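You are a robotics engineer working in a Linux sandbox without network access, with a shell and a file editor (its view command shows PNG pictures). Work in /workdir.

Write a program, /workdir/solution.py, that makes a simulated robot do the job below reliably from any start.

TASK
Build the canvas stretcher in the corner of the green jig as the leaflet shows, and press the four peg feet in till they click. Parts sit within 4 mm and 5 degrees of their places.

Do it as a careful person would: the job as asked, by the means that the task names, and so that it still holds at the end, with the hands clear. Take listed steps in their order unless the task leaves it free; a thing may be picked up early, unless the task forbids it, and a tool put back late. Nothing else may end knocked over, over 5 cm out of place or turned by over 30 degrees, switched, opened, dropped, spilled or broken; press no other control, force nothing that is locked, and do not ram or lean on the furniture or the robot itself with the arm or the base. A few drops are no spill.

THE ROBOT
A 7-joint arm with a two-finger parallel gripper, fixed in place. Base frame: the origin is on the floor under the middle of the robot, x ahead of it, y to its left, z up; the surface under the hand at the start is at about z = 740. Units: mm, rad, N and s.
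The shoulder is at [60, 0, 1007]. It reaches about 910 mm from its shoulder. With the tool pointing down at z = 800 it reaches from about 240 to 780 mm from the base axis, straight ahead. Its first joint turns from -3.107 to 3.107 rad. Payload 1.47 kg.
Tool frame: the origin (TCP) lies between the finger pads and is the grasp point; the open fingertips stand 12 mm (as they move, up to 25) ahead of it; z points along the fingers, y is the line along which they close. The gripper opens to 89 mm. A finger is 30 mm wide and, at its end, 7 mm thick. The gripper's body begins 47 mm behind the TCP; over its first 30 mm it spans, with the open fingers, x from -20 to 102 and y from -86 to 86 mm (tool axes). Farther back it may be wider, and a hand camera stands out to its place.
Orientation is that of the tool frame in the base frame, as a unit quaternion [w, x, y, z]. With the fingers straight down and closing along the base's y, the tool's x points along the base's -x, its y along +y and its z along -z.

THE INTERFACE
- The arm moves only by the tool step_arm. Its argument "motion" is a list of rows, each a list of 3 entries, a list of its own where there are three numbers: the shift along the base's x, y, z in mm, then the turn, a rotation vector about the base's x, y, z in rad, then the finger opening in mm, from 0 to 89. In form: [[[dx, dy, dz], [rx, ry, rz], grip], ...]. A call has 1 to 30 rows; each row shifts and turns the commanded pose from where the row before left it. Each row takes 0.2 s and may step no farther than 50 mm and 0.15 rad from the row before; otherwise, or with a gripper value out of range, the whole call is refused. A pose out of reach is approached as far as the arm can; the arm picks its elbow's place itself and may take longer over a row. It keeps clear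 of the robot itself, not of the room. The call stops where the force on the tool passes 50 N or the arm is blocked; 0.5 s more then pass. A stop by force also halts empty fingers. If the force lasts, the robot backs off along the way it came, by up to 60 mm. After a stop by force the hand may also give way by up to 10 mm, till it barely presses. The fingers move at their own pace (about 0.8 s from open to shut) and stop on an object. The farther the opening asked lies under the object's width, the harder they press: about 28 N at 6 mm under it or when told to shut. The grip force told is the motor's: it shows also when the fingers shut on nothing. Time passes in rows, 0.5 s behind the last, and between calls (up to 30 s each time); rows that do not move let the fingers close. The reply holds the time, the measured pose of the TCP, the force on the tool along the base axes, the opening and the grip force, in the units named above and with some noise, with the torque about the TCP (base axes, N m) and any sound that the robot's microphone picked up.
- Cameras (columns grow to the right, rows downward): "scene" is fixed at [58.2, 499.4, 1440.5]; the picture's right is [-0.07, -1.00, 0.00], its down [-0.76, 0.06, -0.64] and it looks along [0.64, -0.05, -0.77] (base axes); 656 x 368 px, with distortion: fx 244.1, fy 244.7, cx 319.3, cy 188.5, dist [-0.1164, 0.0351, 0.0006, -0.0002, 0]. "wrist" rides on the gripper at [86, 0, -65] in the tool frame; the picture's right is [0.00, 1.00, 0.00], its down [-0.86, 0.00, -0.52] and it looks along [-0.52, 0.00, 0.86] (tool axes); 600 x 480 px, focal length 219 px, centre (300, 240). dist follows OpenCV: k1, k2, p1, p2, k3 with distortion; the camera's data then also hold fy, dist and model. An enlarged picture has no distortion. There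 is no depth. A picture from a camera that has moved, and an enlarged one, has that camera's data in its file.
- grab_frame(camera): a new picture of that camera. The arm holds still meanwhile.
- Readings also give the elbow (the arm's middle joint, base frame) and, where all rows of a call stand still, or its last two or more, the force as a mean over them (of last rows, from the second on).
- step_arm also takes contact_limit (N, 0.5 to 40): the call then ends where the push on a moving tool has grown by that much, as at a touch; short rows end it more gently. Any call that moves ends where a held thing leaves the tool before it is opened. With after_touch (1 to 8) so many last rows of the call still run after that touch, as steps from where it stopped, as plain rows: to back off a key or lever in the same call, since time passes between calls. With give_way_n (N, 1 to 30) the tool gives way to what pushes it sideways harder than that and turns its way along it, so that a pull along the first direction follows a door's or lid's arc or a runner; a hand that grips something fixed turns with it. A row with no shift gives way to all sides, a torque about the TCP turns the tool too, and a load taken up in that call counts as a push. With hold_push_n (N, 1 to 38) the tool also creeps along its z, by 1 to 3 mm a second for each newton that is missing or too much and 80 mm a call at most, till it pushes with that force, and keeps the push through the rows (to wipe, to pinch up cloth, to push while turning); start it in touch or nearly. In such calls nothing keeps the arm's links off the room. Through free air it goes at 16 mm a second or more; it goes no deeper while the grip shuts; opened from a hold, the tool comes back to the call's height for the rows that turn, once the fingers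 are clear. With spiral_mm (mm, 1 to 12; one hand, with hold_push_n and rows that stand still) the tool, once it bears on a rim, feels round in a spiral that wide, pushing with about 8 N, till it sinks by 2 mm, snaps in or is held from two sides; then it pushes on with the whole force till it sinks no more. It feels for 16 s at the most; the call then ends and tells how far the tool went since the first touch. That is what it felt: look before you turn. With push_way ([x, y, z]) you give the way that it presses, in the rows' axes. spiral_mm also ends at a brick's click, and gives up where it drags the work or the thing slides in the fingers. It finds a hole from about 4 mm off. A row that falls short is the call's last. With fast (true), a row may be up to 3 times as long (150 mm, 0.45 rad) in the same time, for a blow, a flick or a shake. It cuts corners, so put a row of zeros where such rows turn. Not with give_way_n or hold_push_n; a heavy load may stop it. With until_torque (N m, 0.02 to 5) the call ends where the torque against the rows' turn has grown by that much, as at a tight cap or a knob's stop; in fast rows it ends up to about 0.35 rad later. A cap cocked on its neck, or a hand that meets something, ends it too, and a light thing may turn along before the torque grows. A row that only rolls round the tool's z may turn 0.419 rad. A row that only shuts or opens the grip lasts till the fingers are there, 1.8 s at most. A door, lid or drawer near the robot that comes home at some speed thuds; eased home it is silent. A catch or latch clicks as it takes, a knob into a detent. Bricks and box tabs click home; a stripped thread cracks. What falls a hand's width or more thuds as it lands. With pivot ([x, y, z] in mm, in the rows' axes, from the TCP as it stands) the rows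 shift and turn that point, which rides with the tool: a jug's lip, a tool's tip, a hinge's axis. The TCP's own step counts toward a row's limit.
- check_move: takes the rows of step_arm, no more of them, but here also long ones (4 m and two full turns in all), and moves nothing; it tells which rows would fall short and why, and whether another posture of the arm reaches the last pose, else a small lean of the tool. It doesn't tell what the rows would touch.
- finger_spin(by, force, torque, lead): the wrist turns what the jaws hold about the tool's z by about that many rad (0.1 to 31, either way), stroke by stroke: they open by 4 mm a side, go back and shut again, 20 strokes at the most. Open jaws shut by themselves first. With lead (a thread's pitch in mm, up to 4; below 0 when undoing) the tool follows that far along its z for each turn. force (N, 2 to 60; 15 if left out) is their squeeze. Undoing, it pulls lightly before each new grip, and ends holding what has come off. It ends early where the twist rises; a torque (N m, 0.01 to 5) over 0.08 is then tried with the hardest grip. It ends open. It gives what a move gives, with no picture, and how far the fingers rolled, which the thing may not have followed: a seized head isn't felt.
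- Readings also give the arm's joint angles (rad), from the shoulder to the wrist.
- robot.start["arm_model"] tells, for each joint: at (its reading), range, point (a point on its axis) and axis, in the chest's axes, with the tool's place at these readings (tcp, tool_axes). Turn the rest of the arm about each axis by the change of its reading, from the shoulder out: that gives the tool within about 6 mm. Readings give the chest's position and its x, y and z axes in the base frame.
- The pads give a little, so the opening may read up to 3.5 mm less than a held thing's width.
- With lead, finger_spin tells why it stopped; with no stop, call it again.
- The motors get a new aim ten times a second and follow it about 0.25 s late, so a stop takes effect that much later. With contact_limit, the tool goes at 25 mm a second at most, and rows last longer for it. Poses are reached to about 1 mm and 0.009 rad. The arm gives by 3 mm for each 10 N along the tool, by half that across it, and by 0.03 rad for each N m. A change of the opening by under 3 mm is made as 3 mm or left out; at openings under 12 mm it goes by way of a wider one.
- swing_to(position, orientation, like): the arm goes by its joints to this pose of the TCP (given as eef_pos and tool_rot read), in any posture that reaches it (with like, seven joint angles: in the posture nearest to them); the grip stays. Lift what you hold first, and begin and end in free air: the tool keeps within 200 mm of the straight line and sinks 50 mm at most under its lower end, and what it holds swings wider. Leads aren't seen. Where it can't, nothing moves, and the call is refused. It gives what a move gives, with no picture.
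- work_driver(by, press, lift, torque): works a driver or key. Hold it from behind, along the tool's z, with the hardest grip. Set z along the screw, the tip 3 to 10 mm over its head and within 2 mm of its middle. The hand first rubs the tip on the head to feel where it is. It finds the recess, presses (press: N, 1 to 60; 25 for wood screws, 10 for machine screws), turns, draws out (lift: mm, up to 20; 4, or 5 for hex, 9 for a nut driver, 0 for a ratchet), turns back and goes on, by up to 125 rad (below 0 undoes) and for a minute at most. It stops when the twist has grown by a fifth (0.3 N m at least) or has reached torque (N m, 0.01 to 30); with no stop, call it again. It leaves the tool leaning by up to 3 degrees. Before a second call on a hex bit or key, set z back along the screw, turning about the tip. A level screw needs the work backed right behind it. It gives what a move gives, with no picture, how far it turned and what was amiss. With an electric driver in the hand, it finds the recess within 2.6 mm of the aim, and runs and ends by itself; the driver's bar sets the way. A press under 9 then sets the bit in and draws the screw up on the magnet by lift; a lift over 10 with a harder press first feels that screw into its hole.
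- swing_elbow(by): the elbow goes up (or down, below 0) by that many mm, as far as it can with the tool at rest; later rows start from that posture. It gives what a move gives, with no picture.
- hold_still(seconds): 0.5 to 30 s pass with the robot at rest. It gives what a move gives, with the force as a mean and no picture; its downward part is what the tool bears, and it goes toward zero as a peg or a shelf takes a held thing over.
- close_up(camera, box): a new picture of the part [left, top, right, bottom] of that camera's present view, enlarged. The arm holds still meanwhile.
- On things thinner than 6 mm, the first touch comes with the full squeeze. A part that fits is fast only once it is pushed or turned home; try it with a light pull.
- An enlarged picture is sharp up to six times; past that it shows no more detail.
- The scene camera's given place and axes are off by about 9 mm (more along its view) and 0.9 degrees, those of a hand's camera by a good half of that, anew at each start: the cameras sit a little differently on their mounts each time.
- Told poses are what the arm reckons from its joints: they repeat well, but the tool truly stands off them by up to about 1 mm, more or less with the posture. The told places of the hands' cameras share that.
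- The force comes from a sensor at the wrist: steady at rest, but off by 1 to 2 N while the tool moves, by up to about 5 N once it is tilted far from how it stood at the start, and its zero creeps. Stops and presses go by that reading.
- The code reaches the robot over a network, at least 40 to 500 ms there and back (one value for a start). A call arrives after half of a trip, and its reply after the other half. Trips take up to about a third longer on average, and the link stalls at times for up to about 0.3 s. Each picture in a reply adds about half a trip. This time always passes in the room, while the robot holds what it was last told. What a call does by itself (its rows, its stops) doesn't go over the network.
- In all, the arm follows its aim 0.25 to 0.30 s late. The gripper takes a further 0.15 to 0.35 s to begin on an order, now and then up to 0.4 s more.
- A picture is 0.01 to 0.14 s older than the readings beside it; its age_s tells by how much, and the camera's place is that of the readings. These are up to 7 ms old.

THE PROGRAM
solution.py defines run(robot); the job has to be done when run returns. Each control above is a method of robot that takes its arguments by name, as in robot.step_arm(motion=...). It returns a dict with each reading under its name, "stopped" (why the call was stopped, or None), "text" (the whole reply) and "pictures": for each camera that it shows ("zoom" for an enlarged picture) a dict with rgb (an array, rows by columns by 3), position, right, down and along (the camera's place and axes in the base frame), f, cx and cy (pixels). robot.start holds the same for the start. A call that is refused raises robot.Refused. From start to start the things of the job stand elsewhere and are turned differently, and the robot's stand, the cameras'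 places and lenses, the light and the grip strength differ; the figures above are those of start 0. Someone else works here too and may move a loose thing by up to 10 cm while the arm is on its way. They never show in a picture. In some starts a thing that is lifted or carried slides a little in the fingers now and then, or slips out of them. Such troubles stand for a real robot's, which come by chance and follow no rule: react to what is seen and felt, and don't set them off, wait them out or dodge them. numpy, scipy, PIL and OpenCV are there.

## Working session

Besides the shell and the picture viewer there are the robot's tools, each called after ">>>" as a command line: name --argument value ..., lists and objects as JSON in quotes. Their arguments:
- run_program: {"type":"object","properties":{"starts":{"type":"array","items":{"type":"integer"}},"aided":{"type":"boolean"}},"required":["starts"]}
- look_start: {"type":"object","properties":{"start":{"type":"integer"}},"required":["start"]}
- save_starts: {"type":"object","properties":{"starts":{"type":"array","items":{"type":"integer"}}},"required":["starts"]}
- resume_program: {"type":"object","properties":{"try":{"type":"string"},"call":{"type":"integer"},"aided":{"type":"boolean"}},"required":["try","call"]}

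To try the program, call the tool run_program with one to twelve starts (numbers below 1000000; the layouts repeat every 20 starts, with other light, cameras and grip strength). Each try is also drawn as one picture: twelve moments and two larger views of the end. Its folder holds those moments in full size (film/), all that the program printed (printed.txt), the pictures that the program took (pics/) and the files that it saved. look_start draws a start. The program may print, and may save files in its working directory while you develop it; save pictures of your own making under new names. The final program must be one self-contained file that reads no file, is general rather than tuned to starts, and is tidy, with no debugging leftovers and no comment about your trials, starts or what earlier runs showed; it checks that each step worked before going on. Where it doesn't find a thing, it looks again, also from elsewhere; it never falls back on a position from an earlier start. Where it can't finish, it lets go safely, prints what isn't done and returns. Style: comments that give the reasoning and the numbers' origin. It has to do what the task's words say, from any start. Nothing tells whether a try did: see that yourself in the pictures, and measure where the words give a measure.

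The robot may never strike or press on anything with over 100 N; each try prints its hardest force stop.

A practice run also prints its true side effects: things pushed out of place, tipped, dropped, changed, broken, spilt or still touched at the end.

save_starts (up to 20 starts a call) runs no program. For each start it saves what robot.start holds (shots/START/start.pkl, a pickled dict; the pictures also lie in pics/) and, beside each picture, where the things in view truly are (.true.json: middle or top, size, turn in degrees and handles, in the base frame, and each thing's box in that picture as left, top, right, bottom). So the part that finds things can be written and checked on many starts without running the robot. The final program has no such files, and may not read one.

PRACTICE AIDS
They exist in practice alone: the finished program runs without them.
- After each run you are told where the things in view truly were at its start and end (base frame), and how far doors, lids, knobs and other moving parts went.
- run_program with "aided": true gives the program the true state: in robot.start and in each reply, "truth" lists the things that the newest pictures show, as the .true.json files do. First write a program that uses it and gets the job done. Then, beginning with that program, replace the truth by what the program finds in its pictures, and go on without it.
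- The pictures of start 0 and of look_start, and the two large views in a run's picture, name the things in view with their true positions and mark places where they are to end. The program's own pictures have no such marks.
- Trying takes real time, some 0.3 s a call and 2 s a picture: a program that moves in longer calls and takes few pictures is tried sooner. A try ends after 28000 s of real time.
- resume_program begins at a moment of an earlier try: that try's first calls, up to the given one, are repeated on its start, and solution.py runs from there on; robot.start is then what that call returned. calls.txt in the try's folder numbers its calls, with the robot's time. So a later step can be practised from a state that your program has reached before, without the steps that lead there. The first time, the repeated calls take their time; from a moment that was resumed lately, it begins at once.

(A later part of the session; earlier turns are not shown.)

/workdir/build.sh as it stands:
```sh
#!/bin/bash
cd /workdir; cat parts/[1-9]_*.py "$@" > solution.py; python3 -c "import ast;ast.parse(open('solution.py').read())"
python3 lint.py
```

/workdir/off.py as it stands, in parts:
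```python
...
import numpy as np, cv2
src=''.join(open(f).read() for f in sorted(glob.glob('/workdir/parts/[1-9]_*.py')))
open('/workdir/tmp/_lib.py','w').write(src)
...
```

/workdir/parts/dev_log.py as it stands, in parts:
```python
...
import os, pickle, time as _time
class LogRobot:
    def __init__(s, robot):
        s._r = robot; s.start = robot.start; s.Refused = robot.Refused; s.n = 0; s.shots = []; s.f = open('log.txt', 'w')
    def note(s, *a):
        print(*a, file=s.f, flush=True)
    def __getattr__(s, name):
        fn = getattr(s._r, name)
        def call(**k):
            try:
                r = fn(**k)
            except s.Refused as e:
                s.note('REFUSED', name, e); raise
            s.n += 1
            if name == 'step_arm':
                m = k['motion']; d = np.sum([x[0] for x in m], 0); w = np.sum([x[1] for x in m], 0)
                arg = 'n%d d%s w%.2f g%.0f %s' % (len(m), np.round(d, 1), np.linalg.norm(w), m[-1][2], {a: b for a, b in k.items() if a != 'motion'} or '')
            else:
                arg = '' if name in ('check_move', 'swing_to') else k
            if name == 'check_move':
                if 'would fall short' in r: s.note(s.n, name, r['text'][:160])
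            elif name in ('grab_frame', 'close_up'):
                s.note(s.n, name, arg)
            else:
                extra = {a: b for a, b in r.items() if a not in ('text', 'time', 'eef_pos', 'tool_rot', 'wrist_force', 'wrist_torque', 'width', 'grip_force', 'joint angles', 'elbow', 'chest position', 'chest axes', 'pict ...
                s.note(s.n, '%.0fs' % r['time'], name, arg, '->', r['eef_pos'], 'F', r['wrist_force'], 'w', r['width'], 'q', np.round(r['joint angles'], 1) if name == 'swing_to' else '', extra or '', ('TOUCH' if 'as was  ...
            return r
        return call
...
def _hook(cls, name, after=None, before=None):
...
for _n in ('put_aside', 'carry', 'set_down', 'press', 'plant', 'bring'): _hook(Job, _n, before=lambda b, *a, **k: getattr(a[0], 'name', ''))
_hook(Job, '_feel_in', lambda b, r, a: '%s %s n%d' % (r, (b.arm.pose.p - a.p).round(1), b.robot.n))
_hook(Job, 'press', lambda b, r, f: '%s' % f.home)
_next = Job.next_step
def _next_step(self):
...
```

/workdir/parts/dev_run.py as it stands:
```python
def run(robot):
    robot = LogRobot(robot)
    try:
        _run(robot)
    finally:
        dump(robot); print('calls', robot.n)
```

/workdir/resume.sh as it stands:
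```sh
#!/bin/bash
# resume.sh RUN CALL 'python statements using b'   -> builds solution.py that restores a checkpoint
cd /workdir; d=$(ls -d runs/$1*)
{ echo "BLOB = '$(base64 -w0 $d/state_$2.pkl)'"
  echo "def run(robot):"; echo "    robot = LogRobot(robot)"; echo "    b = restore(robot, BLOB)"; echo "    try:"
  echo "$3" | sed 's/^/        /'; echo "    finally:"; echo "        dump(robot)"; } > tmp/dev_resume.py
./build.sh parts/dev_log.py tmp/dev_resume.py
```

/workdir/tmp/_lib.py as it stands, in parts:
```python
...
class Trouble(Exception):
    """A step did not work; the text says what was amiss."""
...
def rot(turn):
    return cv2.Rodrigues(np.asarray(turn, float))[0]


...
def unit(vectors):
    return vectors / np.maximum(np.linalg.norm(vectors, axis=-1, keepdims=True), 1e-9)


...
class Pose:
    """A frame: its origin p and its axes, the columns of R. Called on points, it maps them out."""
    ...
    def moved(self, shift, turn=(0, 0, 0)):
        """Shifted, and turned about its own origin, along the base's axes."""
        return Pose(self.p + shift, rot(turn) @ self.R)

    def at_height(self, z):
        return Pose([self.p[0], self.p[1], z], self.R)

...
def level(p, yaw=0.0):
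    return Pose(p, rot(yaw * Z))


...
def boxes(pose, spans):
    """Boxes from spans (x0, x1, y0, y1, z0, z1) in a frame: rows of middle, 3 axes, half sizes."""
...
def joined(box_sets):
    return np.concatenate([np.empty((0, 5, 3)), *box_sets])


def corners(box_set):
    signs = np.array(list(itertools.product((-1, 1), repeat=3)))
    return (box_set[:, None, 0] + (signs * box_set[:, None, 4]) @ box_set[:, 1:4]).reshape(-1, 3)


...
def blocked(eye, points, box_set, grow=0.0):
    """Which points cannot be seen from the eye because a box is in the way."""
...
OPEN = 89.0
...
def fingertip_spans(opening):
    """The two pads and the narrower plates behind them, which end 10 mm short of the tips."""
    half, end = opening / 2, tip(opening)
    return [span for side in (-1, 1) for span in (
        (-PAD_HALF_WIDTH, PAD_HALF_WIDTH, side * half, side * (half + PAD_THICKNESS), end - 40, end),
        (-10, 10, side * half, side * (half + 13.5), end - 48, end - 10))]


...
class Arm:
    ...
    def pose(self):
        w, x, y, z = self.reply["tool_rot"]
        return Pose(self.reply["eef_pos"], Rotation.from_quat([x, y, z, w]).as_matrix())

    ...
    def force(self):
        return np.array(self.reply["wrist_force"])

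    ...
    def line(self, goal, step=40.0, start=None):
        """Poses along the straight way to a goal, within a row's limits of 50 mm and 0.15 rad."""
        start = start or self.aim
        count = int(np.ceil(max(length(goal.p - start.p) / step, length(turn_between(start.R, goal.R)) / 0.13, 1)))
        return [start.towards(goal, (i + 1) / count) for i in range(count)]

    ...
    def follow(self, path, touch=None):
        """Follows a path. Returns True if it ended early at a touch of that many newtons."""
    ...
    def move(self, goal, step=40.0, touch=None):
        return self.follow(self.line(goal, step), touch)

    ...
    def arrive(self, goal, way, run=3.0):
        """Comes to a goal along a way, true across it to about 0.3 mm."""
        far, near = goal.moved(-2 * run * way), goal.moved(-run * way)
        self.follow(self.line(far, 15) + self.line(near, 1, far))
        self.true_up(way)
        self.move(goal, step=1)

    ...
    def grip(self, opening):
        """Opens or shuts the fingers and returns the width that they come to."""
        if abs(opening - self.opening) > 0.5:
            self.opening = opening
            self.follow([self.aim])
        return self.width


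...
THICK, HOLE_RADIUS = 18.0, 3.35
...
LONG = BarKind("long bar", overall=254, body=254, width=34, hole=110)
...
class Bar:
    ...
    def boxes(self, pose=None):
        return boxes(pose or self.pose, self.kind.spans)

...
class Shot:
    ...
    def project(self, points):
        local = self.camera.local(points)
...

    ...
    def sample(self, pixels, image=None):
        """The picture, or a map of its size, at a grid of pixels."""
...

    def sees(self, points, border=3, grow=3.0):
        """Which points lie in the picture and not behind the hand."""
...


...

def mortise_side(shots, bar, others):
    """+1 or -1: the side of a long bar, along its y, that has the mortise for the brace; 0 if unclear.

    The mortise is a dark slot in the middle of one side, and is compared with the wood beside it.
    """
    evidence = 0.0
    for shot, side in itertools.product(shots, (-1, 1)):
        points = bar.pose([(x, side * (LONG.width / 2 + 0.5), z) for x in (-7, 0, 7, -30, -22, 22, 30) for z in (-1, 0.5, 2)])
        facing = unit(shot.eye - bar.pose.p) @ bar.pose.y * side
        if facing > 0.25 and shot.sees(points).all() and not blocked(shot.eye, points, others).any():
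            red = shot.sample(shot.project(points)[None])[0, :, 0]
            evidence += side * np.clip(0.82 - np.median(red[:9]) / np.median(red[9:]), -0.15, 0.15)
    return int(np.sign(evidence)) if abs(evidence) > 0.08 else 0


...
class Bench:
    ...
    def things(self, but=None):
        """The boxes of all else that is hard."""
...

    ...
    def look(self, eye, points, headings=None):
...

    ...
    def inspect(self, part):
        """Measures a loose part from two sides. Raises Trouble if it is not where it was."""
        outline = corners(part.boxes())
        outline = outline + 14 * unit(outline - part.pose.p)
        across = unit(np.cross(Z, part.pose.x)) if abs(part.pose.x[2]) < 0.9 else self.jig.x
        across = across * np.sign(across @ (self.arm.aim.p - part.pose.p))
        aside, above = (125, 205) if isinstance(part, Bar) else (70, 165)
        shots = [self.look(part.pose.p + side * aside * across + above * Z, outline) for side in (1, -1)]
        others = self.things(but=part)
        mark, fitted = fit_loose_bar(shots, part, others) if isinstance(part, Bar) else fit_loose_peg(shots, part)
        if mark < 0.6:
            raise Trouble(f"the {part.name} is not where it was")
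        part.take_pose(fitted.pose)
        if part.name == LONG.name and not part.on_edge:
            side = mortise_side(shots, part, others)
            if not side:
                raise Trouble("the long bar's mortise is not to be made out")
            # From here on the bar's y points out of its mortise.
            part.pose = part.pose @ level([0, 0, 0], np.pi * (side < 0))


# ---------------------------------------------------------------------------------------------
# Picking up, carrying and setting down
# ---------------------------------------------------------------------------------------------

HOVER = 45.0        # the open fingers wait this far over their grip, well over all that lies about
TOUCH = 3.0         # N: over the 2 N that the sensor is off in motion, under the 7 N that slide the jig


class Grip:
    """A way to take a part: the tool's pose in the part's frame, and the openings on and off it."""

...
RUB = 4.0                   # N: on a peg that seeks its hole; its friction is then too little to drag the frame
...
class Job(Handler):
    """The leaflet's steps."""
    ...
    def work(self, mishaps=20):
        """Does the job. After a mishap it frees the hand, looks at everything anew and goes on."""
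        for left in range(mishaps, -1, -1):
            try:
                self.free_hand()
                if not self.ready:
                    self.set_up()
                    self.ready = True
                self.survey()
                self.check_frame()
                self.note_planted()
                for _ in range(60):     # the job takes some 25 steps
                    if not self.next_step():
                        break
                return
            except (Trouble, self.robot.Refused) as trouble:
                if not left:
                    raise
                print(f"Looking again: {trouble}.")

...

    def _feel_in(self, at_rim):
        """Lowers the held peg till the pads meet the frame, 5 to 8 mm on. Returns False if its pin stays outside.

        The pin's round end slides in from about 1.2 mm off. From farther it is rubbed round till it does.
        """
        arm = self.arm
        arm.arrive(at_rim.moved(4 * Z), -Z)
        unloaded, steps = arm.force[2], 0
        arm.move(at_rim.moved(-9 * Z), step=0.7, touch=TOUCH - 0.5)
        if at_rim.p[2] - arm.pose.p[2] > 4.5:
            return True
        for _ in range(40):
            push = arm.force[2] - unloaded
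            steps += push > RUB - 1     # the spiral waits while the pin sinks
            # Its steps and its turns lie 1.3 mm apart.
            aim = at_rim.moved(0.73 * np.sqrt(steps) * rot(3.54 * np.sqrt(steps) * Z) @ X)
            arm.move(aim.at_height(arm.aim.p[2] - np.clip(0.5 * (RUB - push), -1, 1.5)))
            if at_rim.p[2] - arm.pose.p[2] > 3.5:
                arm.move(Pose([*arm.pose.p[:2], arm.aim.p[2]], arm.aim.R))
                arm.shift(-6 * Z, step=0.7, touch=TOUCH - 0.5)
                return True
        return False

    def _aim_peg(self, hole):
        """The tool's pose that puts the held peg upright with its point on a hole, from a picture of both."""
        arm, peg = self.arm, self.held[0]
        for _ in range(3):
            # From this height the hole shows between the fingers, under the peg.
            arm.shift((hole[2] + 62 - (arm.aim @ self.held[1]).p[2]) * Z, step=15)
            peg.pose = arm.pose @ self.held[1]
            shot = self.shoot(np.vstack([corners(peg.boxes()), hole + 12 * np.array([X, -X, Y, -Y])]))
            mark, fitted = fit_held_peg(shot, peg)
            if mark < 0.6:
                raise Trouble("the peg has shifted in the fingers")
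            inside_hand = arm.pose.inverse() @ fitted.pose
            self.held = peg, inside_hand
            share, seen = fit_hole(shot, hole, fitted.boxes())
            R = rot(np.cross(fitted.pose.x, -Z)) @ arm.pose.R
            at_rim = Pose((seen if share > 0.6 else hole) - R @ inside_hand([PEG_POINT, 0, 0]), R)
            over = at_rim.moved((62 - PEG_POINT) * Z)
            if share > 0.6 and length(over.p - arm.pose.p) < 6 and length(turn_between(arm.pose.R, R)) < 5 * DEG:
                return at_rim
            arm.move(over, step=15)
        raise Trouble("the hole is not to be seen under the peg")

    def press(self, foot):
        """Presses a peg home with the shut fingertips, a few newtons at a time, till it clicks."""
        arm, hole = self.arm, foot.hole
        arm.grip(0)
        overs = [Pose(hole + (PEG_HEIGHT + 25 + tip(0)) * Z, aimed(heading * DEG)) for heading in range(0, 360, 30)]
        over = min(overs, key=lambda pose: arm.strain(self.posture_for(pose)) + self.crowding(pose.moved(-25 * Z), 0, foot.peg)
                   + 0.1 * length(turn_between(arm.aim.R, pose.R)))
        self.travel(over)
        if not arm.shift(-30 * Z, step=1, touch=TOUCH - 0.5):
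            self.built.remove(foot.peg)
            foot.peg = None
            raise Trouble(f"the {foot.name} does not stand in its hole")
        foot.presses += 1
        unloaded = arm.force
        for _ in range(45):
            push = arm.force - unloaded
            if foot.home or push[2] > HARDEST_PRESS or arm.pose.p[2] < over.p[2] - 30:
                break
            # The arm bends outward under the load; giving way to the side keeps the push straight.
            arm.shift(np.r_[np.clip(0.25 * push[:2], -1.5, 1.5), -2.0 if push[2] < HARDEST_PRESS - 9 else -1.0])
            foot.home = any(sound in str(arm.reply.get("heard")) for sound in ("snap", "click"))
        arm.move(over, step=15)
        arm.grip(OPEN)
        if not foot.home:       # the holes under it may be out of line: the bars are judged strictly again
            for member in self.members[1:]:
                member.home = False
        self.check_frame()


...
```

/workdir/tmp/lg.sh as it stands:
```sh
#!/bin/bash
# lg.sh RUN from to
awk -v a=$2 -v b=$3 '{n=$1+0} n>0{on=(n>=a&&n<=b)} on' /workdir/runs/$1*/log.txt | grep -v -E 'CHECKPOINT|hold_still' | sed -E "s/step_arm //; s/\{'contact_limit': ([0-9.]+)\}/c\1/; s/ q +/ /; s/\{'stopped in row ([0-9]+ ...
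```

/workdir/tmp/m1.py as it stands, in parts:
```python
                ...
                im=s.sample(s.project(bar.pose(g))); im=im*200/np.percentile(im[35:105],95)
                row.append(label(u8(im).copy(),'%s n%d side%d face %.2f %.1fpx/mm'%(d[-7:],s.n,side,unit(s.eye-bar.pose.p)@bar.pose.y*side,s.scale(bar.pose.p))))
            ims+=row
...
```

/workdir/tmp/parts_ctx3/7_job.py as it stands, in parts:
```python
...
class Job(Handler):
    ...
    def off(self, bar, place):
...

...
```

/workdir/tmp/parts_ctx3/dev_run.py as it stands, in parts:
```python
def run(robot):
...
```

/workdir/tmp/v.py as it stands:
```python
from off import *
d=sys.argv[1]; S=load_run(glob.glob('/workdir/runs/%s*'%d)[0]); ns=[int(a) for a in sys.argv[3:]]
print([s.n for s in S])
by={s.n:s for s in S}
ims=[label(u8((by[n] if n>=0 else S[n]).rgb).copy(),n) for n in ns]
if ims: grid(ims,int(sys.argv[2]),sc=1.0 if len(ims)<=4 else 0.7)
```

View /workdir/tmp/a.png

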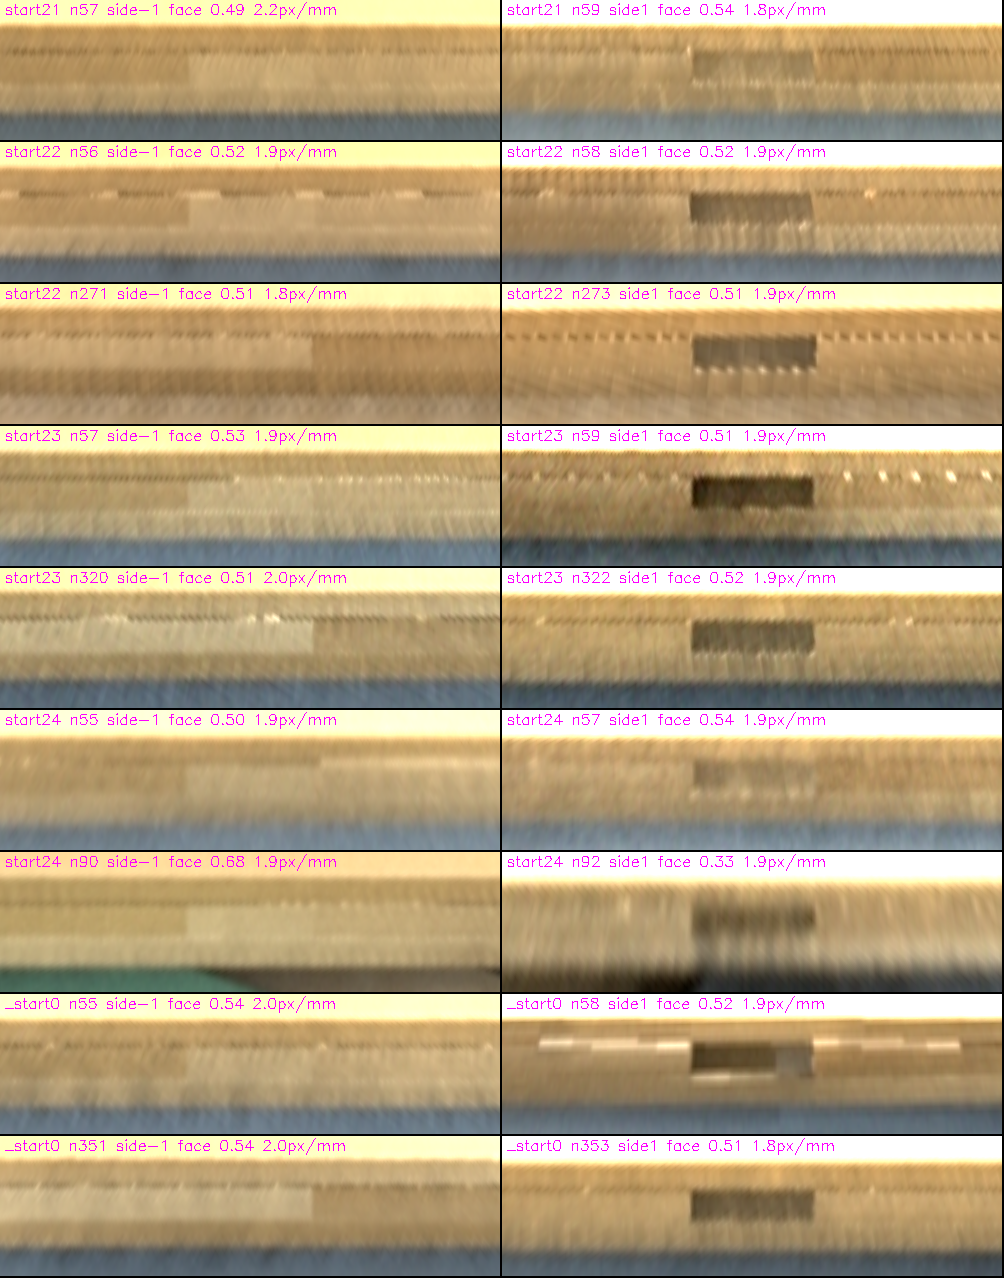

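```bash
cd /workdir && python3 - <<'E'
s=open('tmp/m1.py').read()
s=s.replace("                row.append(","""                P=bar.pose([(x, side*17.0, z) for x in (-9,-6,-3,0,3,6,9,-28,-24,-20,-16,16,20,24,28) for z in (-1.5,0,1.5)]); c=s.sample(s.project(P)[None])[0]
                mid,l,r=np.median(c[:21],0),np.median(c[21:33],0),np.median(c[33:],0)
                Q=bar.pose([(x, side*17.0, z) for x in (-115,-110,-105,-100,100,105,110,115) for z in (-1.5,0,1.5)]); e=np.median(s.sample(s.project(Q)[None])[0],0)
                print(d[-7:],s.n,side,'vs l',(mid/l).round(2),'vs r',(mid/r).round(2),'end',(e/((l+r)/2)).round(2),mid.round(),s.sees(P).all(), mortise_side(sh,bar,joined([])))
                row.append(""")
open('tmp/m1.py','w').write(s)
E
./py tmp/m1.py
```

```text
start21 57 -1.0 vs l [1.12 1.17 1.26] vs r [1.03 1.05 1.05] end [0.8  0.82 0.86] [133. 113.  78.] True 0
start21 59 1.0 vs l [0.9 0.9 0.9] vs r [0.96 1.   1.09] end [1.   1.03 1.06] [67. 56. 38.] True 0
start22 56 -1.0 vs l [1.08 1.12 1.2 ] vs r [1.   1.01 1.02] end [0.83 0.84 0.89] [120. 100.  71.] True 1
start22 58 1.0 vs l [0.8  0.8  0.79] vs r [0.75 0.77 0.81] end [0.83 0.84 0.87] [56. 46. 31.] True 1
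start22 271 -1.0 vs l [0.99 0.99 0.99] vs r [1.13 1.18 1.29] end [0.71 0.7  0.67] [124. 102.  72.] True 1
start22 273 1.0 vs l [0.63 0.65 0.71] vs r [0.63 0.65 0.7 ] end [0.68 0.7  0.73] [59. 49. 35.] True 1
start23 57 -1.0 vs l [1.11 1.16 1.23] vs r [1.01 1.03 1.03] end [0.85 0.88 0.92] [109.  98.  73.] True 1
start23 59 1.0 vs l [0.52 0.51 0.46] vs r [0.47 0.47 0.44] end [0.94 1.   1.07] [25. 20. 12.] True 1
start23 320 -1.0 vs l [1.02 1.03 1.02] vs r [1.11 1.18 1.27] end [0.83 0.81 0.77] [107.  98.  75.] True 1
start23 322 1.0 vs l [0.58 0.58 0.61] vs r [0.58 0.59 0.61] end [0.63 0.65 0.69] [45. 38. 27.] True 1
start24 55 -1.0 vs l [1.09 1.13 1.22] vs r [1.01 1.03 1.04] end [0.97 0.97 1.01] [116. 102.  75.] True 1
start24 57 1.0 vs l [0.85 0.85 0.86] vs r [0.92 0.96 1.03] end [0.93 0.97 0.99] [65. 55. 40.] True 1
start24 90 -1.0 vs l [1.06 1.1  1.22] vs r [1.03 1.05 1.08] end [0.68 0.66 0.71] [180. 161. 117.] True 1
start24 92 1.0 vs l [0.63 0.6  0.57] vs r [0.64 0.63 0.62] end [0.86 0.84 0.83] [57. 47. 32.] True 1
_start0 55 -1.0 vs l [1.12 1.16 1.27] vs r [0.98 1.   1.02] end [0.97 0.98 1.03] [80. 71. 52.] True 1
_start0 58 1.0 vs l [0.68 0.71 0.76] vs r [0.75 0.82 0.97] end [0.81 0.85 0.9 ] [36. 32. 23.] True 1
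_start0 351 -1.0 vs l [0.98 0.98 0.98] vs r [1.11 1.17 1.29] end [0.89 0.86 0.82] [92. 82. 62.] True 1
_start0 353 1.0 vs l [0.57 0.58 0.59] vs r [0.56 0.57 0.57] end [0.62 0.62 0.63] [42. 35. 24.] True 1
```

```bash
cd /workdir && cat > tmp/sub.py <<'E'
def sub(p, old, new):
    s=open(p).read(); assert s.count(old)==1, (p, s.count(old), old); open(p,'w').write(s.replace(old,new))
def between(p, a, b, new):
    s=open(p).read(); i=s.index(a); j=s.index(b,i) if b else len(s); open(p,'w').write(s[:i]+new+s[j:])
G,A,T,V,W,P,F,B,H,J=['/workdir/parts/'+n+'.py' for n in '1_geom 2_arm 3_things 4_vision 4_wood 4_x_pegs 4_y_fixtures 5_bench 6_hand 7_job'.split()]
E
python3 - <<'E'
import sys; sys.path.insert(0,'/workdir/tmp')
from sub import *
between(W,'def mortise_side',None,'''def mortise_evidence(shot, bar, others):
    """What a picture says of the side, along its y, on which a long bar has the mortise for the brace.

    Above 0 speaks for +y. The mortise is a slot 25 mm wide that is darker than the wood beside it,
    or much brighter where a lamp shines in; a plain side speaks a little for the other one.
    """
    side = np.sign((shot.eye - bar.pose.p) @ bar.pose.y)
    points = bar.pose([(side * x, side * LONG.width / 2, z) for x in (-8, -4, 0, 4, 8, -26, -22, -18, 18, 22, 26) for z in (-0.5, 0.8, 2)])
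    if unit(shot.eye - bar.pose.p) @ bar.pose.y * side < 0.25 or not shot.sees(points).all() or blocked(shot.eye, points, others).any():
        return 0.0
    red = shot.sample(shot.project(points)[None])[0, :, 0] + 1
    ratio = 2 * np.median(red[:15]) / (np.median(red[15:24]) + np.median(red[24:]))
    return float(side * np.clip(max(0.97 - ratio, ratio - 1.25), -0.08, 0.2))
''')
between(B,'''        if part.name == LONG.name and not part.on_edge:''',None,'''        if part.name == LONG.name and not part.on_edge:
            self._find_mortise(part, shots)

    def _find_mortise(self, bar, shots):
        """Turns a long bar's frame so that its y points out of its mortise.

        From above one sees only the slot's floor, which may look like the bar's side; a lower view goes deeper in.
        """
        others, middle = self.things(but=bar), bar.pose([(x, y, 0) for x in (-40, 40) for y in (-25, 25)])
        evidence = sum(mortise_evidence(shot, bar, others) for shot in shots)
        for side in (1, -1)[::int(np.copysign(1, evidence))]:
            if abs(evidence) < 0.17:
                with suppress(NoWay):
                    evidence += mortise_evidence(self.look(bar.pose([0, 150 * side, 125]), middle), bar, others)
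        if abs(evidence) < 0.07:
            raise Trouble("the long bar's mortise is not to be made out")
        bar.pose = bar.pose @ level([0, 0, 0], np.pi * (evidence < 0))
''')
s=open('/workdir/parts/dev_log.py').read()
s=s.replace("_next = Job.next_step","_me = mortise_evidence\ndef mortise_evidence(shot, bar, others):\n    r = _me(shot, bar, others); _LOG[0].note('## mortise %.2f' % r); return r\n_next = Job.next_step")
s=s.replace("class LogRobot:\n    def __init__(s, robot):\n","_LOG = [None]\nclass LogRobot:\n    def __init__(s, robot):\n        _LOG[0] = s\n")
open('/workdir/parts/dev_log.py','w').write(s)
E
./resume.sh 024_start21 55 '
for bar in [p for p in b.loose if p.name == LONG.name]:
    b.inspect(bar)
    others, middle = b.things(but=bar), bar.pose([(x, y, 0) for x in (-40, 40) for y in (-25, 25)])
    for side in (1, -1):
        s = b.look(bar.pose([0, 150 * side, 125]), middle)
        print(robot.n, side, bar.pose.local(s.eye).round(), mortise_evidence(s, bar, others))
'
```

```text
(no output)
```

>>> resume_program --try "024_start21" --call 55

```text
start 21: the program ran to its end; ended at 102 s after 26 calls; force stops 0; side effects: none; picture: runs/025_start21/film.png
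truly, at the start (base frame, mm): long bar middle [82.0, 702.0, 755.0], turned -136.0 degrees; long bar middle [173.0, 613.0, 755.0], turned -136.0 degrees; cross brace middle [112.0, 642.0, 755.0], turned -136.0 degrees; short bar middle [511.0, 279.0, 755.0], turned -135.0 degrees; short bar middle [553.0, 228.0, 755.0], turned -135.0 degrees; peg foot middle [422.0, 180.0, 751.0], turned -151.0 degrees; peg foot middle [580.0, 50.0, 749.0], turned -154.0 degrees; peg foot middle [745.0, 272.0, 749.0], turned -8.0 degrees; peg foot middle [668.0, 286.0, 754.0], turned 79.0 degrees; short bar board middle [555.0, 230.0, 749.0], turned -45.0 degrees
truly, at the end (base frame, mm): long bar middle [82.0, 702.0, 755.0], turned -136.0 degrees; long bar middle [173.0, 613.0, 755.0], turned -136.0 degrees; cross brace middle [112.0, 642.0, 755.0], turned -136.0 degrees; short bar middle [511.0, 279.0, 755.0], turned -135.0 degrees; short bar middle [553.0, 228.0, 755.0], turned -135.0 degrees; peg foot middle [422.0, 180.0, 751.0], turned -151.0 degrees; peg foot middle [580.0, 50.0, 749.0], turned -154.0 degrees; peg foot middle [745.0, 272.0, 749.0], turned -8.0 degrees; peg foot middle [668.0, 286.0, 754.0], turned 79.0 degrees; long bar board middle [126.0, 656.0, 743.0], turned -46.0 degrees; corner jig middle [350.0, 435.0, 754.0], turned -45.0 degrees; yellow towel middle [106.0, 934.0, 762.0], its own corners [[34.0, 926.0, 741.0], [67.0, 839.0, 768.0], [105.0, 839.0, 741.0], [248.0, 989.0, 743.0]], 28% lying open
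truly, parts that move: brown carton back bottom flap turns from 90 (shut) to 0 (open) degrees: 0 at the start, 0 to 0 on the way, 0 at the end; brown carton left bottom flap turns from 90 (shut) to 0 (open) degrees: 0 at the start, 0 to 0 on the way, 0 at the end; brown carton front bottom flap turns from 90 (shut) to 0 (open) degrees: 0 at the start, 0 to 0 on the way, 0 at the end
65 1 [  8. 159. 128.] 0.11281657218933105
69 -1 [  12. -157.  129.] 0.07999999821186066
77 1 [  9. 154. 133.] 0.20000000298023224
81 -1 [  11. -155.  128.] 0.07999999821186066
```

```bash
cd /workdir && grep '##' runs/025*/log.txt | tr '\n' ' '; ./py tmp/v.py 025 2 65 69 77 81 | cut -c1-100
```

```text
## mortise 0.08 ## mortise 0.06 ## mortise 0.10 ## inspect long [-250.6, 1.0, -4.7]/89  ## mortise 0.11 ## mortise 0.08 ## mortise 0.07 ## mortise 0.20 ## inspect long [-378.7, -0.5, -5.1]/89  ## mortise 0.20 ## mortise 0.08 [57, 59, 62, 65, 69, 72, 74, 77, 81]
```

View /workdir/tmp/a.png

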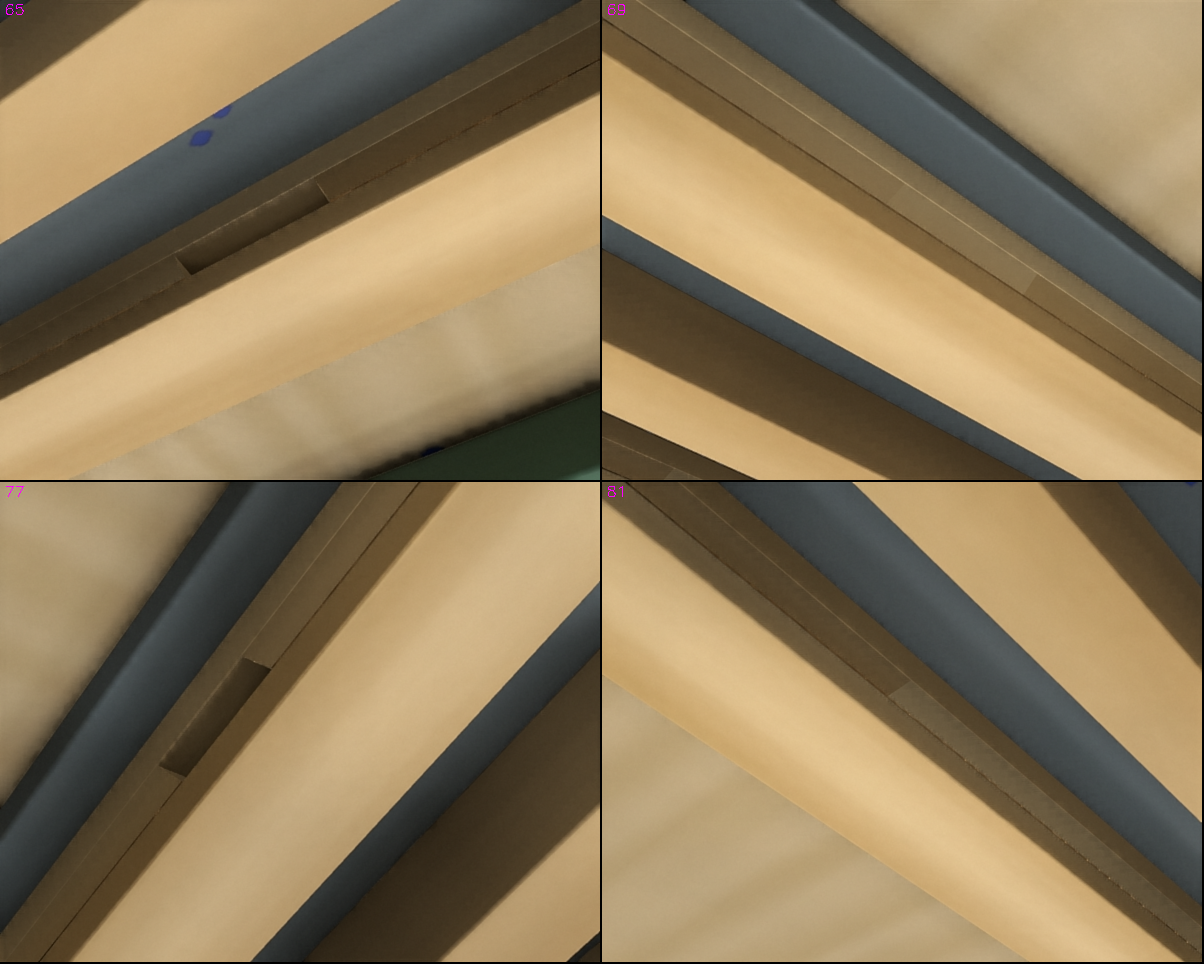

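```bash
cd /workdir && sed -i 's/for z in (-0.5, 0.8, 2)/for z in (0, 1.2, 2.3)/' parts/4_wood.py; for r in 22 23 24; do echo == $r; grep '##' runs/024_start$r/log.txt | sed 's/^## //' | awk '/^plant/{on=1} on' | grep -E '^(check_frame|_aim|_feel|slide [a-z]+ [a-z]+ )' | sed -E 's/ +jig.*//; s/_aim_peg in hand//; s/check_frame//' | cut -c1-130; done
```

```text
== 22
 [ 2.4  1.5 18.1] [-0.92  0.    0.4 ] hole off [-0.8 -0.1  0. ] 
_feel_in True [ 0.1  0.  -5.5] n347 
 1.3,1.3,-0.7,-2.7 | -1.0,-4.0,2.2,2.2 | 0.1,-3.6,0.3,0.3 | -0.4,-4.0,1.7,1.7 | -3.9,-3.9,0.1,0.1
slide first long bar
 *-0.7,-0.7,-0.3,-0.4 | *0.2,-0.2,-0.1,-0.1 | 1.2,0.1,-0.0,-0.0 | *0.5,-0.5,0.4,0.4 | -0.4,-0.4,-2.2,-0.5
slide right short bar
 *-0.5,-0.5,-0.4,-0.3 | *0.1,-0.4,-0.2,-0.2 | *-0.2,-0.7,1.7,1.7 | *0.5,-0.4,0.4,0.4 | -0.5,-0.5,-2.2,-0.6
slide second long bar
 *-0.5,-0.5,-0.3,-0.4 | *-0.1,0.1,-0.2,-0.2 | *-0.2,0.2,1.6,1.6 | *0.2,0.0,0.3,0.3 | *0.4,0.4,0.5,0.6
 [ 2.5  0.4 20. ] [-0.94  0.01  0.34] hole off [0.2 0.7 0. ] 
_feel_in True [ 1.  -2.1 -6.5] n477 
 2.2,2.2,-1.9,-0.6 | -1.1,-1.9,0.0,0.0 | *-0.1,-1.0,3.1,3.1 | -0.4,-1.7,1.3,1.3 | *-1.3,-1.3,0.5,0.6
slide first long bar
 *-0.5,-0.5,-0.3,-0.4 | *0.3,-0.0,-0.2,-0.2 | *1.0,0.7,1.5,1.5 | *0.5,0.1,0.3,0.3 | *0.3,0.3,0.3,-0.9
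 [ 3.1  1.6 20.3] [-0.92  0.01  0.4 ] hole off [-0.4  0.   0. ] 
_feel_in True [-1.4 -1.1 -5.4] n566 
 *-0.4,-0.4,-0.4,-0.4 | *-0.0,-0.2,-0.2,-0.2 | *1.0,0.6,1.6,1.6 | *0.5,-0.1,0.4,0.4 | -0.2,-0.2,-1.3,-1.5
slide second long bar
 *-0.4,-0.4,-0.3,-0.4 | *0.1,-0.0,-0.3,-0.3 | *0.9,1.0,1.5,1.5 | *0.4,0.3,0.3,0.3 | *0.5,0.5,0.5,0.7
 [ 2.3 -0.3 21.1] [-0.91  0.    0.41] hole off [-0.3  0.8  0. ] 
_feel_in True [ 0.2 -0.  -6.9] n634 
 *-0.4,-0.4,-0.3,-0.4 | *0.0,0.4,-0.3,-0.3 | *1.0,1.1,1.5,1.5 | *0.4,0.9,0.3,0.3 | *1.2,1.2,0.2,-0.7
== 23
 [ 2.3  1.1 19.6] [-0.91 -0.01  0.41] hole off [ 0.1 -0.2 -0. ] 
_feel_in True [ 0.1 -0.5 -6. ] n385 
 *-0.2,-0.2,-0.5,-1.1 | *-0.2,-0.1,0.6,0.6 | *-0.0,-0.1,0.2,0.2 | *-0.2,-0.1,0.7,0.7 | *0.1,0.1,0.7,0.7
 [ 2.7 -0.5 20.1] [-0.91 -0.01  0.41] hole off [ 0.1  0.4 -0. ] 
_feel_in True [ 0.6 -0.3 -5.8] n428 
 *1.2,1.2,-1.7,-1.0 | *-1.0,-0.3,0.5,0.5 | *-0.4,-0.2,1.4,1.4 | *-0.6,-0.3,1.2,1.2 | *-0.0,-0.0,0.8,0.8
 [ 2.2 -0.6 21.2] [-0.92  0.01  0.39] hole off [-0.2  0.6  0. ] 
_feel_in True [-0.5 -0.1 -6.7] n474 
 *1.2,1.2,-1.7,-0.7 | *-0.9,-0.4,0.2,0.2 | *-0.4,0.0,1.3,1.3 | *-0.5,-0.3,1.0,1.0 | *-0.0,-0.0,-0.0,0.5
 [ 0.5 -0.7 23.2] [-0.94  0.01  0.35] hole off [-0.5  0.7  0. ] 
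_feel_in True [-0.3  0.2 -3.6] n520 
 *1.2,1.2,-1.3,-0.6 | *-0.9,-0.7,0.1,0.1 | *-0.4,-0.2,0.9,0.9 | *-0.5,-0.5,0.7,0.7 | *-0.3,-0.3,0.0,0.3
== 24
 [ 1.5 -0.1 22. ] [-0.93 -0.02  0.36] hole off [-0.1  0.5  0. ] 
_feel_in True [ 0.8 -0.4 -7.9] n435 
 *-0.5,-0.4,-0.5,-1.8 | *0.1,-1.2,0.7,0.7 | *0.4,-0.9,-0.3,-0.3 | *-0.5,-1.3,0.4,0.4 | -1.7,-1.7,0.1,0.4
slide second long bar
 *-0.1,-0.1,-0.2,-0.5 | *-0.5,-0.8,-0.5,-0.5 | *0.2,0.8,-0.6,-0.6 | *-0.9,0.6,-0.4,-0.4 | *0.9,0.9,0.5,-0.0
 [ 2.  -0.6 20.3] [-0.93  0.    0.37] hole off [-0.8 -0.2  0. ] 
_feel_in True [ 0.3  0.  -7. ] n528 
 0.7,0.7,-2.4,-0.9 | *-0.9,-0.3,-0.2,-0.2 | *-0.2,1.2,1.6,1.6 | *-0.3,0.9,0.9,0.9 | *1.4,1.4,0.6,0.0
slide first long bar
 1.0,1.0,-1.1,-0.3 | *-0.9,-1.4,-0.7,-0.7 | *-0.2,-0.1,0.3,0.3 | *-0.5,-0.1,-0.0,-0.0 | 0.0,0.0,-1.4,-2.3
slide first long bar
 *0.1,0.1,-0.3,-0.3 | *0.2,-1.2,-0.8,-0.8 | *0.8,0.1,-0.5,-0.5 | *0.3,0.3,-0.4,-0.4 | 0.3,0.3,-1.6,-3.1
slide second long bar
 *0.1,0.1,-0.1,-0.4 | *-0.3,-0.9,-0.6,-0.6 | *0.4,0.3,-0.7,-0.7 | *0.1,0.1,-0.4,-0.4 | *0.4,0.4,0.4,0.1
 [-0.7 -0.3 23.5] [-0.91 -0.    0.42] hole off [-0.2  0.4  0. ] 
_feel_in True [ -0.5   0.1 -10.1] n623 
 *0.2,0.2,-0.2,-0.2 | *-0.9,-0.1,-0.8,-0.8 | *0.4,0.5,-0.6,-0.6 | *0.0,0.3,-0.5,-0.5 | *0.8,0.8,-0.3,0.3
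 [ 0.3 -0.2 21. ] [-0.92 -0.01  0.39] hole off [-0.1 -0.7  0. ] 
_feel_in True [-0.6 -0.9 -8.8] n668 
 *-0.0,-0.0,-0.1,-0.5 | *-1.0,0.9,-0.6,-0.5 | *0.7,1.5,-0.7,-0.7 | *0.1,1.4,-0.4,-0.4 | 1.5,1.5,-0.5,-1.7
slide second long bar
 *0.5,0.5,-0.2,-0.3 | *-0.8,-0.7,-0.8,-0.8 | *0.2,0.1,-0.6,-0.6 | *0.0,-0.2,-0.5,-0.5 | *-0.3,-0.3,0.5,0.4
```

```bash
cd /workdir && tmp/lg.sh 024_start23 511 534 110 | grep -v '##'; echo; tmp/lg.sh 024_start22 345 365 110 | grep -v '##'
```

```text
511 n30 d[-144.5 61.2 91.5] w2.15 g0 -> [489.1, 235.6, 859.0] F [-1.1, 0.4, 0.4] w 18.7 
512 n30 d[-162.1 71.9 -13.8] w2.90 g0 -> [326.7, 307.2, 845.1] F [-0.9, 0.4, 0.5] w 18.7 
513 n1 d[0. 0. 0.] g0 -> [326.7, 307.2, 845.1] F [-1.0, 0.6, 0.5] w 18.7 
514 close_up 'box': [246, 255, 358, 344]}
515 n5 d[ 1.1 1. -28.9] w0.03 g0 -> [328.1, 308.5, 816.6] F [-0.6, 0.6, 0.7] w 18.7 
516 n4 d[ 0.1 -0.6 -3. ] g0 -> [327.9, 308.6, 813.2] F [-1.1, 0.7, 1.0] w 18.7 
517 n19 d[ 0. 0. -13.] g0 c2.5 -> [327.9, 308.0, 806.1] F [-1.2, 0.9, 1.1] w 18.7 r12 TOUCH
518 n1 d[ 0. 0. -1.5] g0 -> [327.9, 308.0, 806.1] F [-1.3, 0.5, 3.4] w 18.7 
519 n1 d[-0.3 0.1 0. ] g0 -> [327.9, 308.0, 806.1] F [-1.2, 0.3, 3.6] w 18.7 
520 n9 d[ 0. 0. -6.] g0 c2.5 -> [327.9, 308.1, 806.1] F [-1.3, 1.0, 1.3] w 18.7 r2 TOUCH
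521 n1 d[0. 0. 0.] g33 -> [327.9, 308.0, 806.1] F [-1.1, 0.9, 0.8] w 32.8 
522 n3 d[ 0. 0. 45.] g33 -> [327.4, 308.3, 850.8] F [-0.7, 0.7, 0.3] w 32.8 
524 n1 d[0. 0. 0.] g0 -> [327.6, 308.4, 851.0] F [-0.4, 0.7, 0.5] w 0.0 
525 n1 d[ 0. 0. 38.5] g0 -> [327.2, 308.2, 889.8] F [-1.0, 0.7, 0.8] w 0.0 
526 swing_to -> [307.4, 313.0, 889.6] F [-0.7, 0.6, 0.3] w 0.0 [ 0.8 -0.1 0.1 2.4 0. 0.8 -1.7] 
527 n1 d[ -0.1 -0.8 -35.4] w0.01 g0 -> [306.6, 310.9, 854.6] F [-0.9, 0.6, 0.4] w 0.0 
528 n30 d[ 0. 0. -30.] g0 c2.5 -> [307.1, 311.8, 829.7] F [-1.0, 0.2, 0.9] w 0.0 r27 TOUCH
529 n1 d[ 0. 0. -2.] g0 -> [307.4, 312.2, 829.6] F [-1.5, -0.3, 4.1] w 0.0 
530 n1 d[-0.1 -0.1 -2. ] g0 -> [307.5, 312.2, 829.4] F [-1.8, -0.8, 8.1] w 0.0 
531 n1 d[-0.2 -0.2 -2. ] g0 -> [307.6, 312.4, 829.1] F [-2.3, -1.4, 11.7] w 0.0 
532 n1 d[-0.3 -0.4 -2. ] g0 -> [307.5, 312.1, 828.1] F [-3.4, -2.8, 14.7] w 0.0 {'heard': 'snap'} 
533 n3 d[ 0.6 0.8 32.5] g0 -> [306.8, 311.6, 853.5] F [-0.9, 0.5, 0.3] w 0.0 
534 n1 d[0. 0. 0.] g89 -> [306.9, 311.6, 853.5] F [-1.0, 0.3, 0.5] w 88.9 

345 n5 d[ 2.2 0.6 -32.7] w0.02 g0 -> [361.6, 558.4, 814.3] F [-0.3, 0.5, 0.1] w 18.9 
346 n4 d[-0.5 0.5 -3. ] g0 -> [361.4, 558.1, 811.0] F [-0.3, 0.5, 0.3] w 18.9 
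347 n19 d[ 0. 0. -13.] g0 c2.5 -> [361.2, 558.9, 801.8] F [-0.1, 0.6, 1.0] w 18.9 r17 TOUCH
348 n1 d[0. 0. 0.] g33 -> [361.2, 558.8, 801.7] F [-0.2, 0.3, 0.2] w 32.7 
349 n3 d[ 0. 0. 45.] g33 -> [361.4, 558.6, 846.1] F [-0.1, 0.4, 0.2] w 32.7 
351 n1 d[0. 0. 0.] g0 -> [361.3, 559.0, 846.5] F [-0.4, 0.4, 0.3] w 0.0 
352 n2 d[ 0. 0. 43.1] g0 -> [361.2, 558.4, 889.3] F [-0.2, 0.3, 0.1] w 0.0 
353 swing_to -> [378.6, 553.0, 890.4] F [-0.1, 0.5, -0.1] w 0.0 [ 1. 0.6 0. 1.4 -0. 1.1 1.6] 
354 n1 d[ -0.1 -0. -35.9] w0.01 g0 -> [378.2, 552.7, 853.2] F [0.2, 0.2, 0.0] w 0.0 
355 n30 d[ 0. 0. -30.] g0 c2.5 -> [378.7, 553.3, 830.0] F [0.1, 0.1, 1.0] w 0.0 r27 TOUCH
356 n1 d[ 0. 0. -2.] g0 -> [378.7, 553.1, 829.9] F [0.3, 0.6, 3.0] w 0.0 
357 n1 d[ 0.1 0.1 -2. ] g0 -> [379.1, 553.6, 829.8] F [-0.7, -1.1, 6.1] w 0.0 
358 n1 d[-0.2 -0.3 -2. ] g0 -> [379.2, 553.8, 829.7] F [-1.2, -1.6, 8.7] w 0.0 
359 n1 d[-0.3 -0.4 -2. ] g0 -> [379.1, 553.6, 829.7] F [-1.1, -1.5, 10.8] w 0.0 
360 n1 d[-0.3 -0.4 -2. ] g0 -> [379.1, 553.8, 829.6] F [-0.9, -2.7, 13.5] w 0.0 
361 n1 d[-0.2 -0.7 -2. ] g0 -> [379.1, 553.7, 829.5] F [-1.5, -2.1, 15.7] w 0.0 
362 n1 d[-0.4 -0.5 -2. ] g0 -> [378.8, 553.5, 829.5] F [-0.6, -1.8, 17.5] w 0.0 
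363 n1 d[-0.2 -0.5 -2. ] g0 -> [379.0, 553.7, 829.3] F [-1.5, -1.9, 18.9] w 0.0 
364 n1 d[-0.4 -0.5 -2. ] g0 -> [378.8, 553.7, 829.3] F [-1.0, -2.3, 20.9] w 0.0 
365 n1 d[-0.3 -0.6 -2. ] g0 -> [378.9, 554.0, 829.2] F [-1.2, -3.1, 23.5] w 0.0 
```

```bash
cd /workdir && python3 - <<'E'
import sys; sys.path.insert(0,'/workdir/tmp')
from sub import *
between(J,'    def _feel_in','    def _aim_peg','''    def _feel_in(self, at_rim):
        """Lowers the held peg till the pads meet the frame, 5 to 9 mm on. Returns False if its pin stays outside.

        The pin's round end slides in from about 1.2 mm off. From farther it is rubbed round till it does.
        """
        arm = self.arm
        room = corners(boxes(at_rim, fingertip_spans(arm.width)))[:, 2].min() - (self.jig.p[2] + THICK)
        if room < 4:
            raise Trouble("the peg has slid too far back between the pads")
        well_in = at_rim.p[2] - min(room - 1.8, 6.0)
        arm.arrive(at_rim.moved(4 * Z), -Z)
        unloaded, steps = arm.force[2], 0
        arm.move(at_rim.moved(-9 * Z), step=0.7, touch=TOUCH - 0.5)
        for _ in range(40):
            if arm.pose.p[2] < well_in:
                return True
            push = arm.force[2] - unloaded
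            steps += push > RUB - 1     # the spiral waits while the pin sinks
            # Its steps and its turns lie 1.3 mm apart. Once the pin is in, the hand goes where it leads.
            aim = at_rim.moved(0.73 * np.sqrt(steps) * rot(3.54 * np.sqrt(steps) * Z) @ X)
            if arm.pose.p[2] < at_rim.p[2] - 3.5 and push < RUB - 1:
                aim = Pose(arm.pose.p, at_rim.R)
            arm.move(aim.at_height(arm.aim.p[2] - np.clip(0.5 * (RUB - push), -1, 1.5)))
        return False

''')
sub(J,"        unloaded = arm.force\n","        unloaded, touched = arm.force, arm.aim\n")
sub(J,"        arm.move(over, step=15)\n        arm.grip(OPEN)","        # The load is taken off the way it came, or the fingertips would drag the frame along.\n        arm.follow(arm.line(touched, 3) + arm.line(over, 15, touched))\n        arm.grip(OPEN)")
s=open('/workdir/parts/dev_log.py').read()
s=s.replace("_hook(Job, '_feel_in', lambda b, r, a: '%s %s n%d' % (r, (b.arm.pose.p - a.p).round(1), b.robot.n))","_hook(Job, '_feel_in', lambda b, r, a: '%s %s n%d pads %.1f' % (r, (b.arm.pose.p - a.p).round(1), b.robot.n, corners(boxes(b.arm.pose, fingertip_spans(b.arm.width)))[:, 2].min() - b.jig.p[2] - THICK))")
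open('/workdir/parts/dev_log.py','w').write(s)
E
./build.sh parts/dev_log.py parts/dev_run.py
```

```text
(no output)
```

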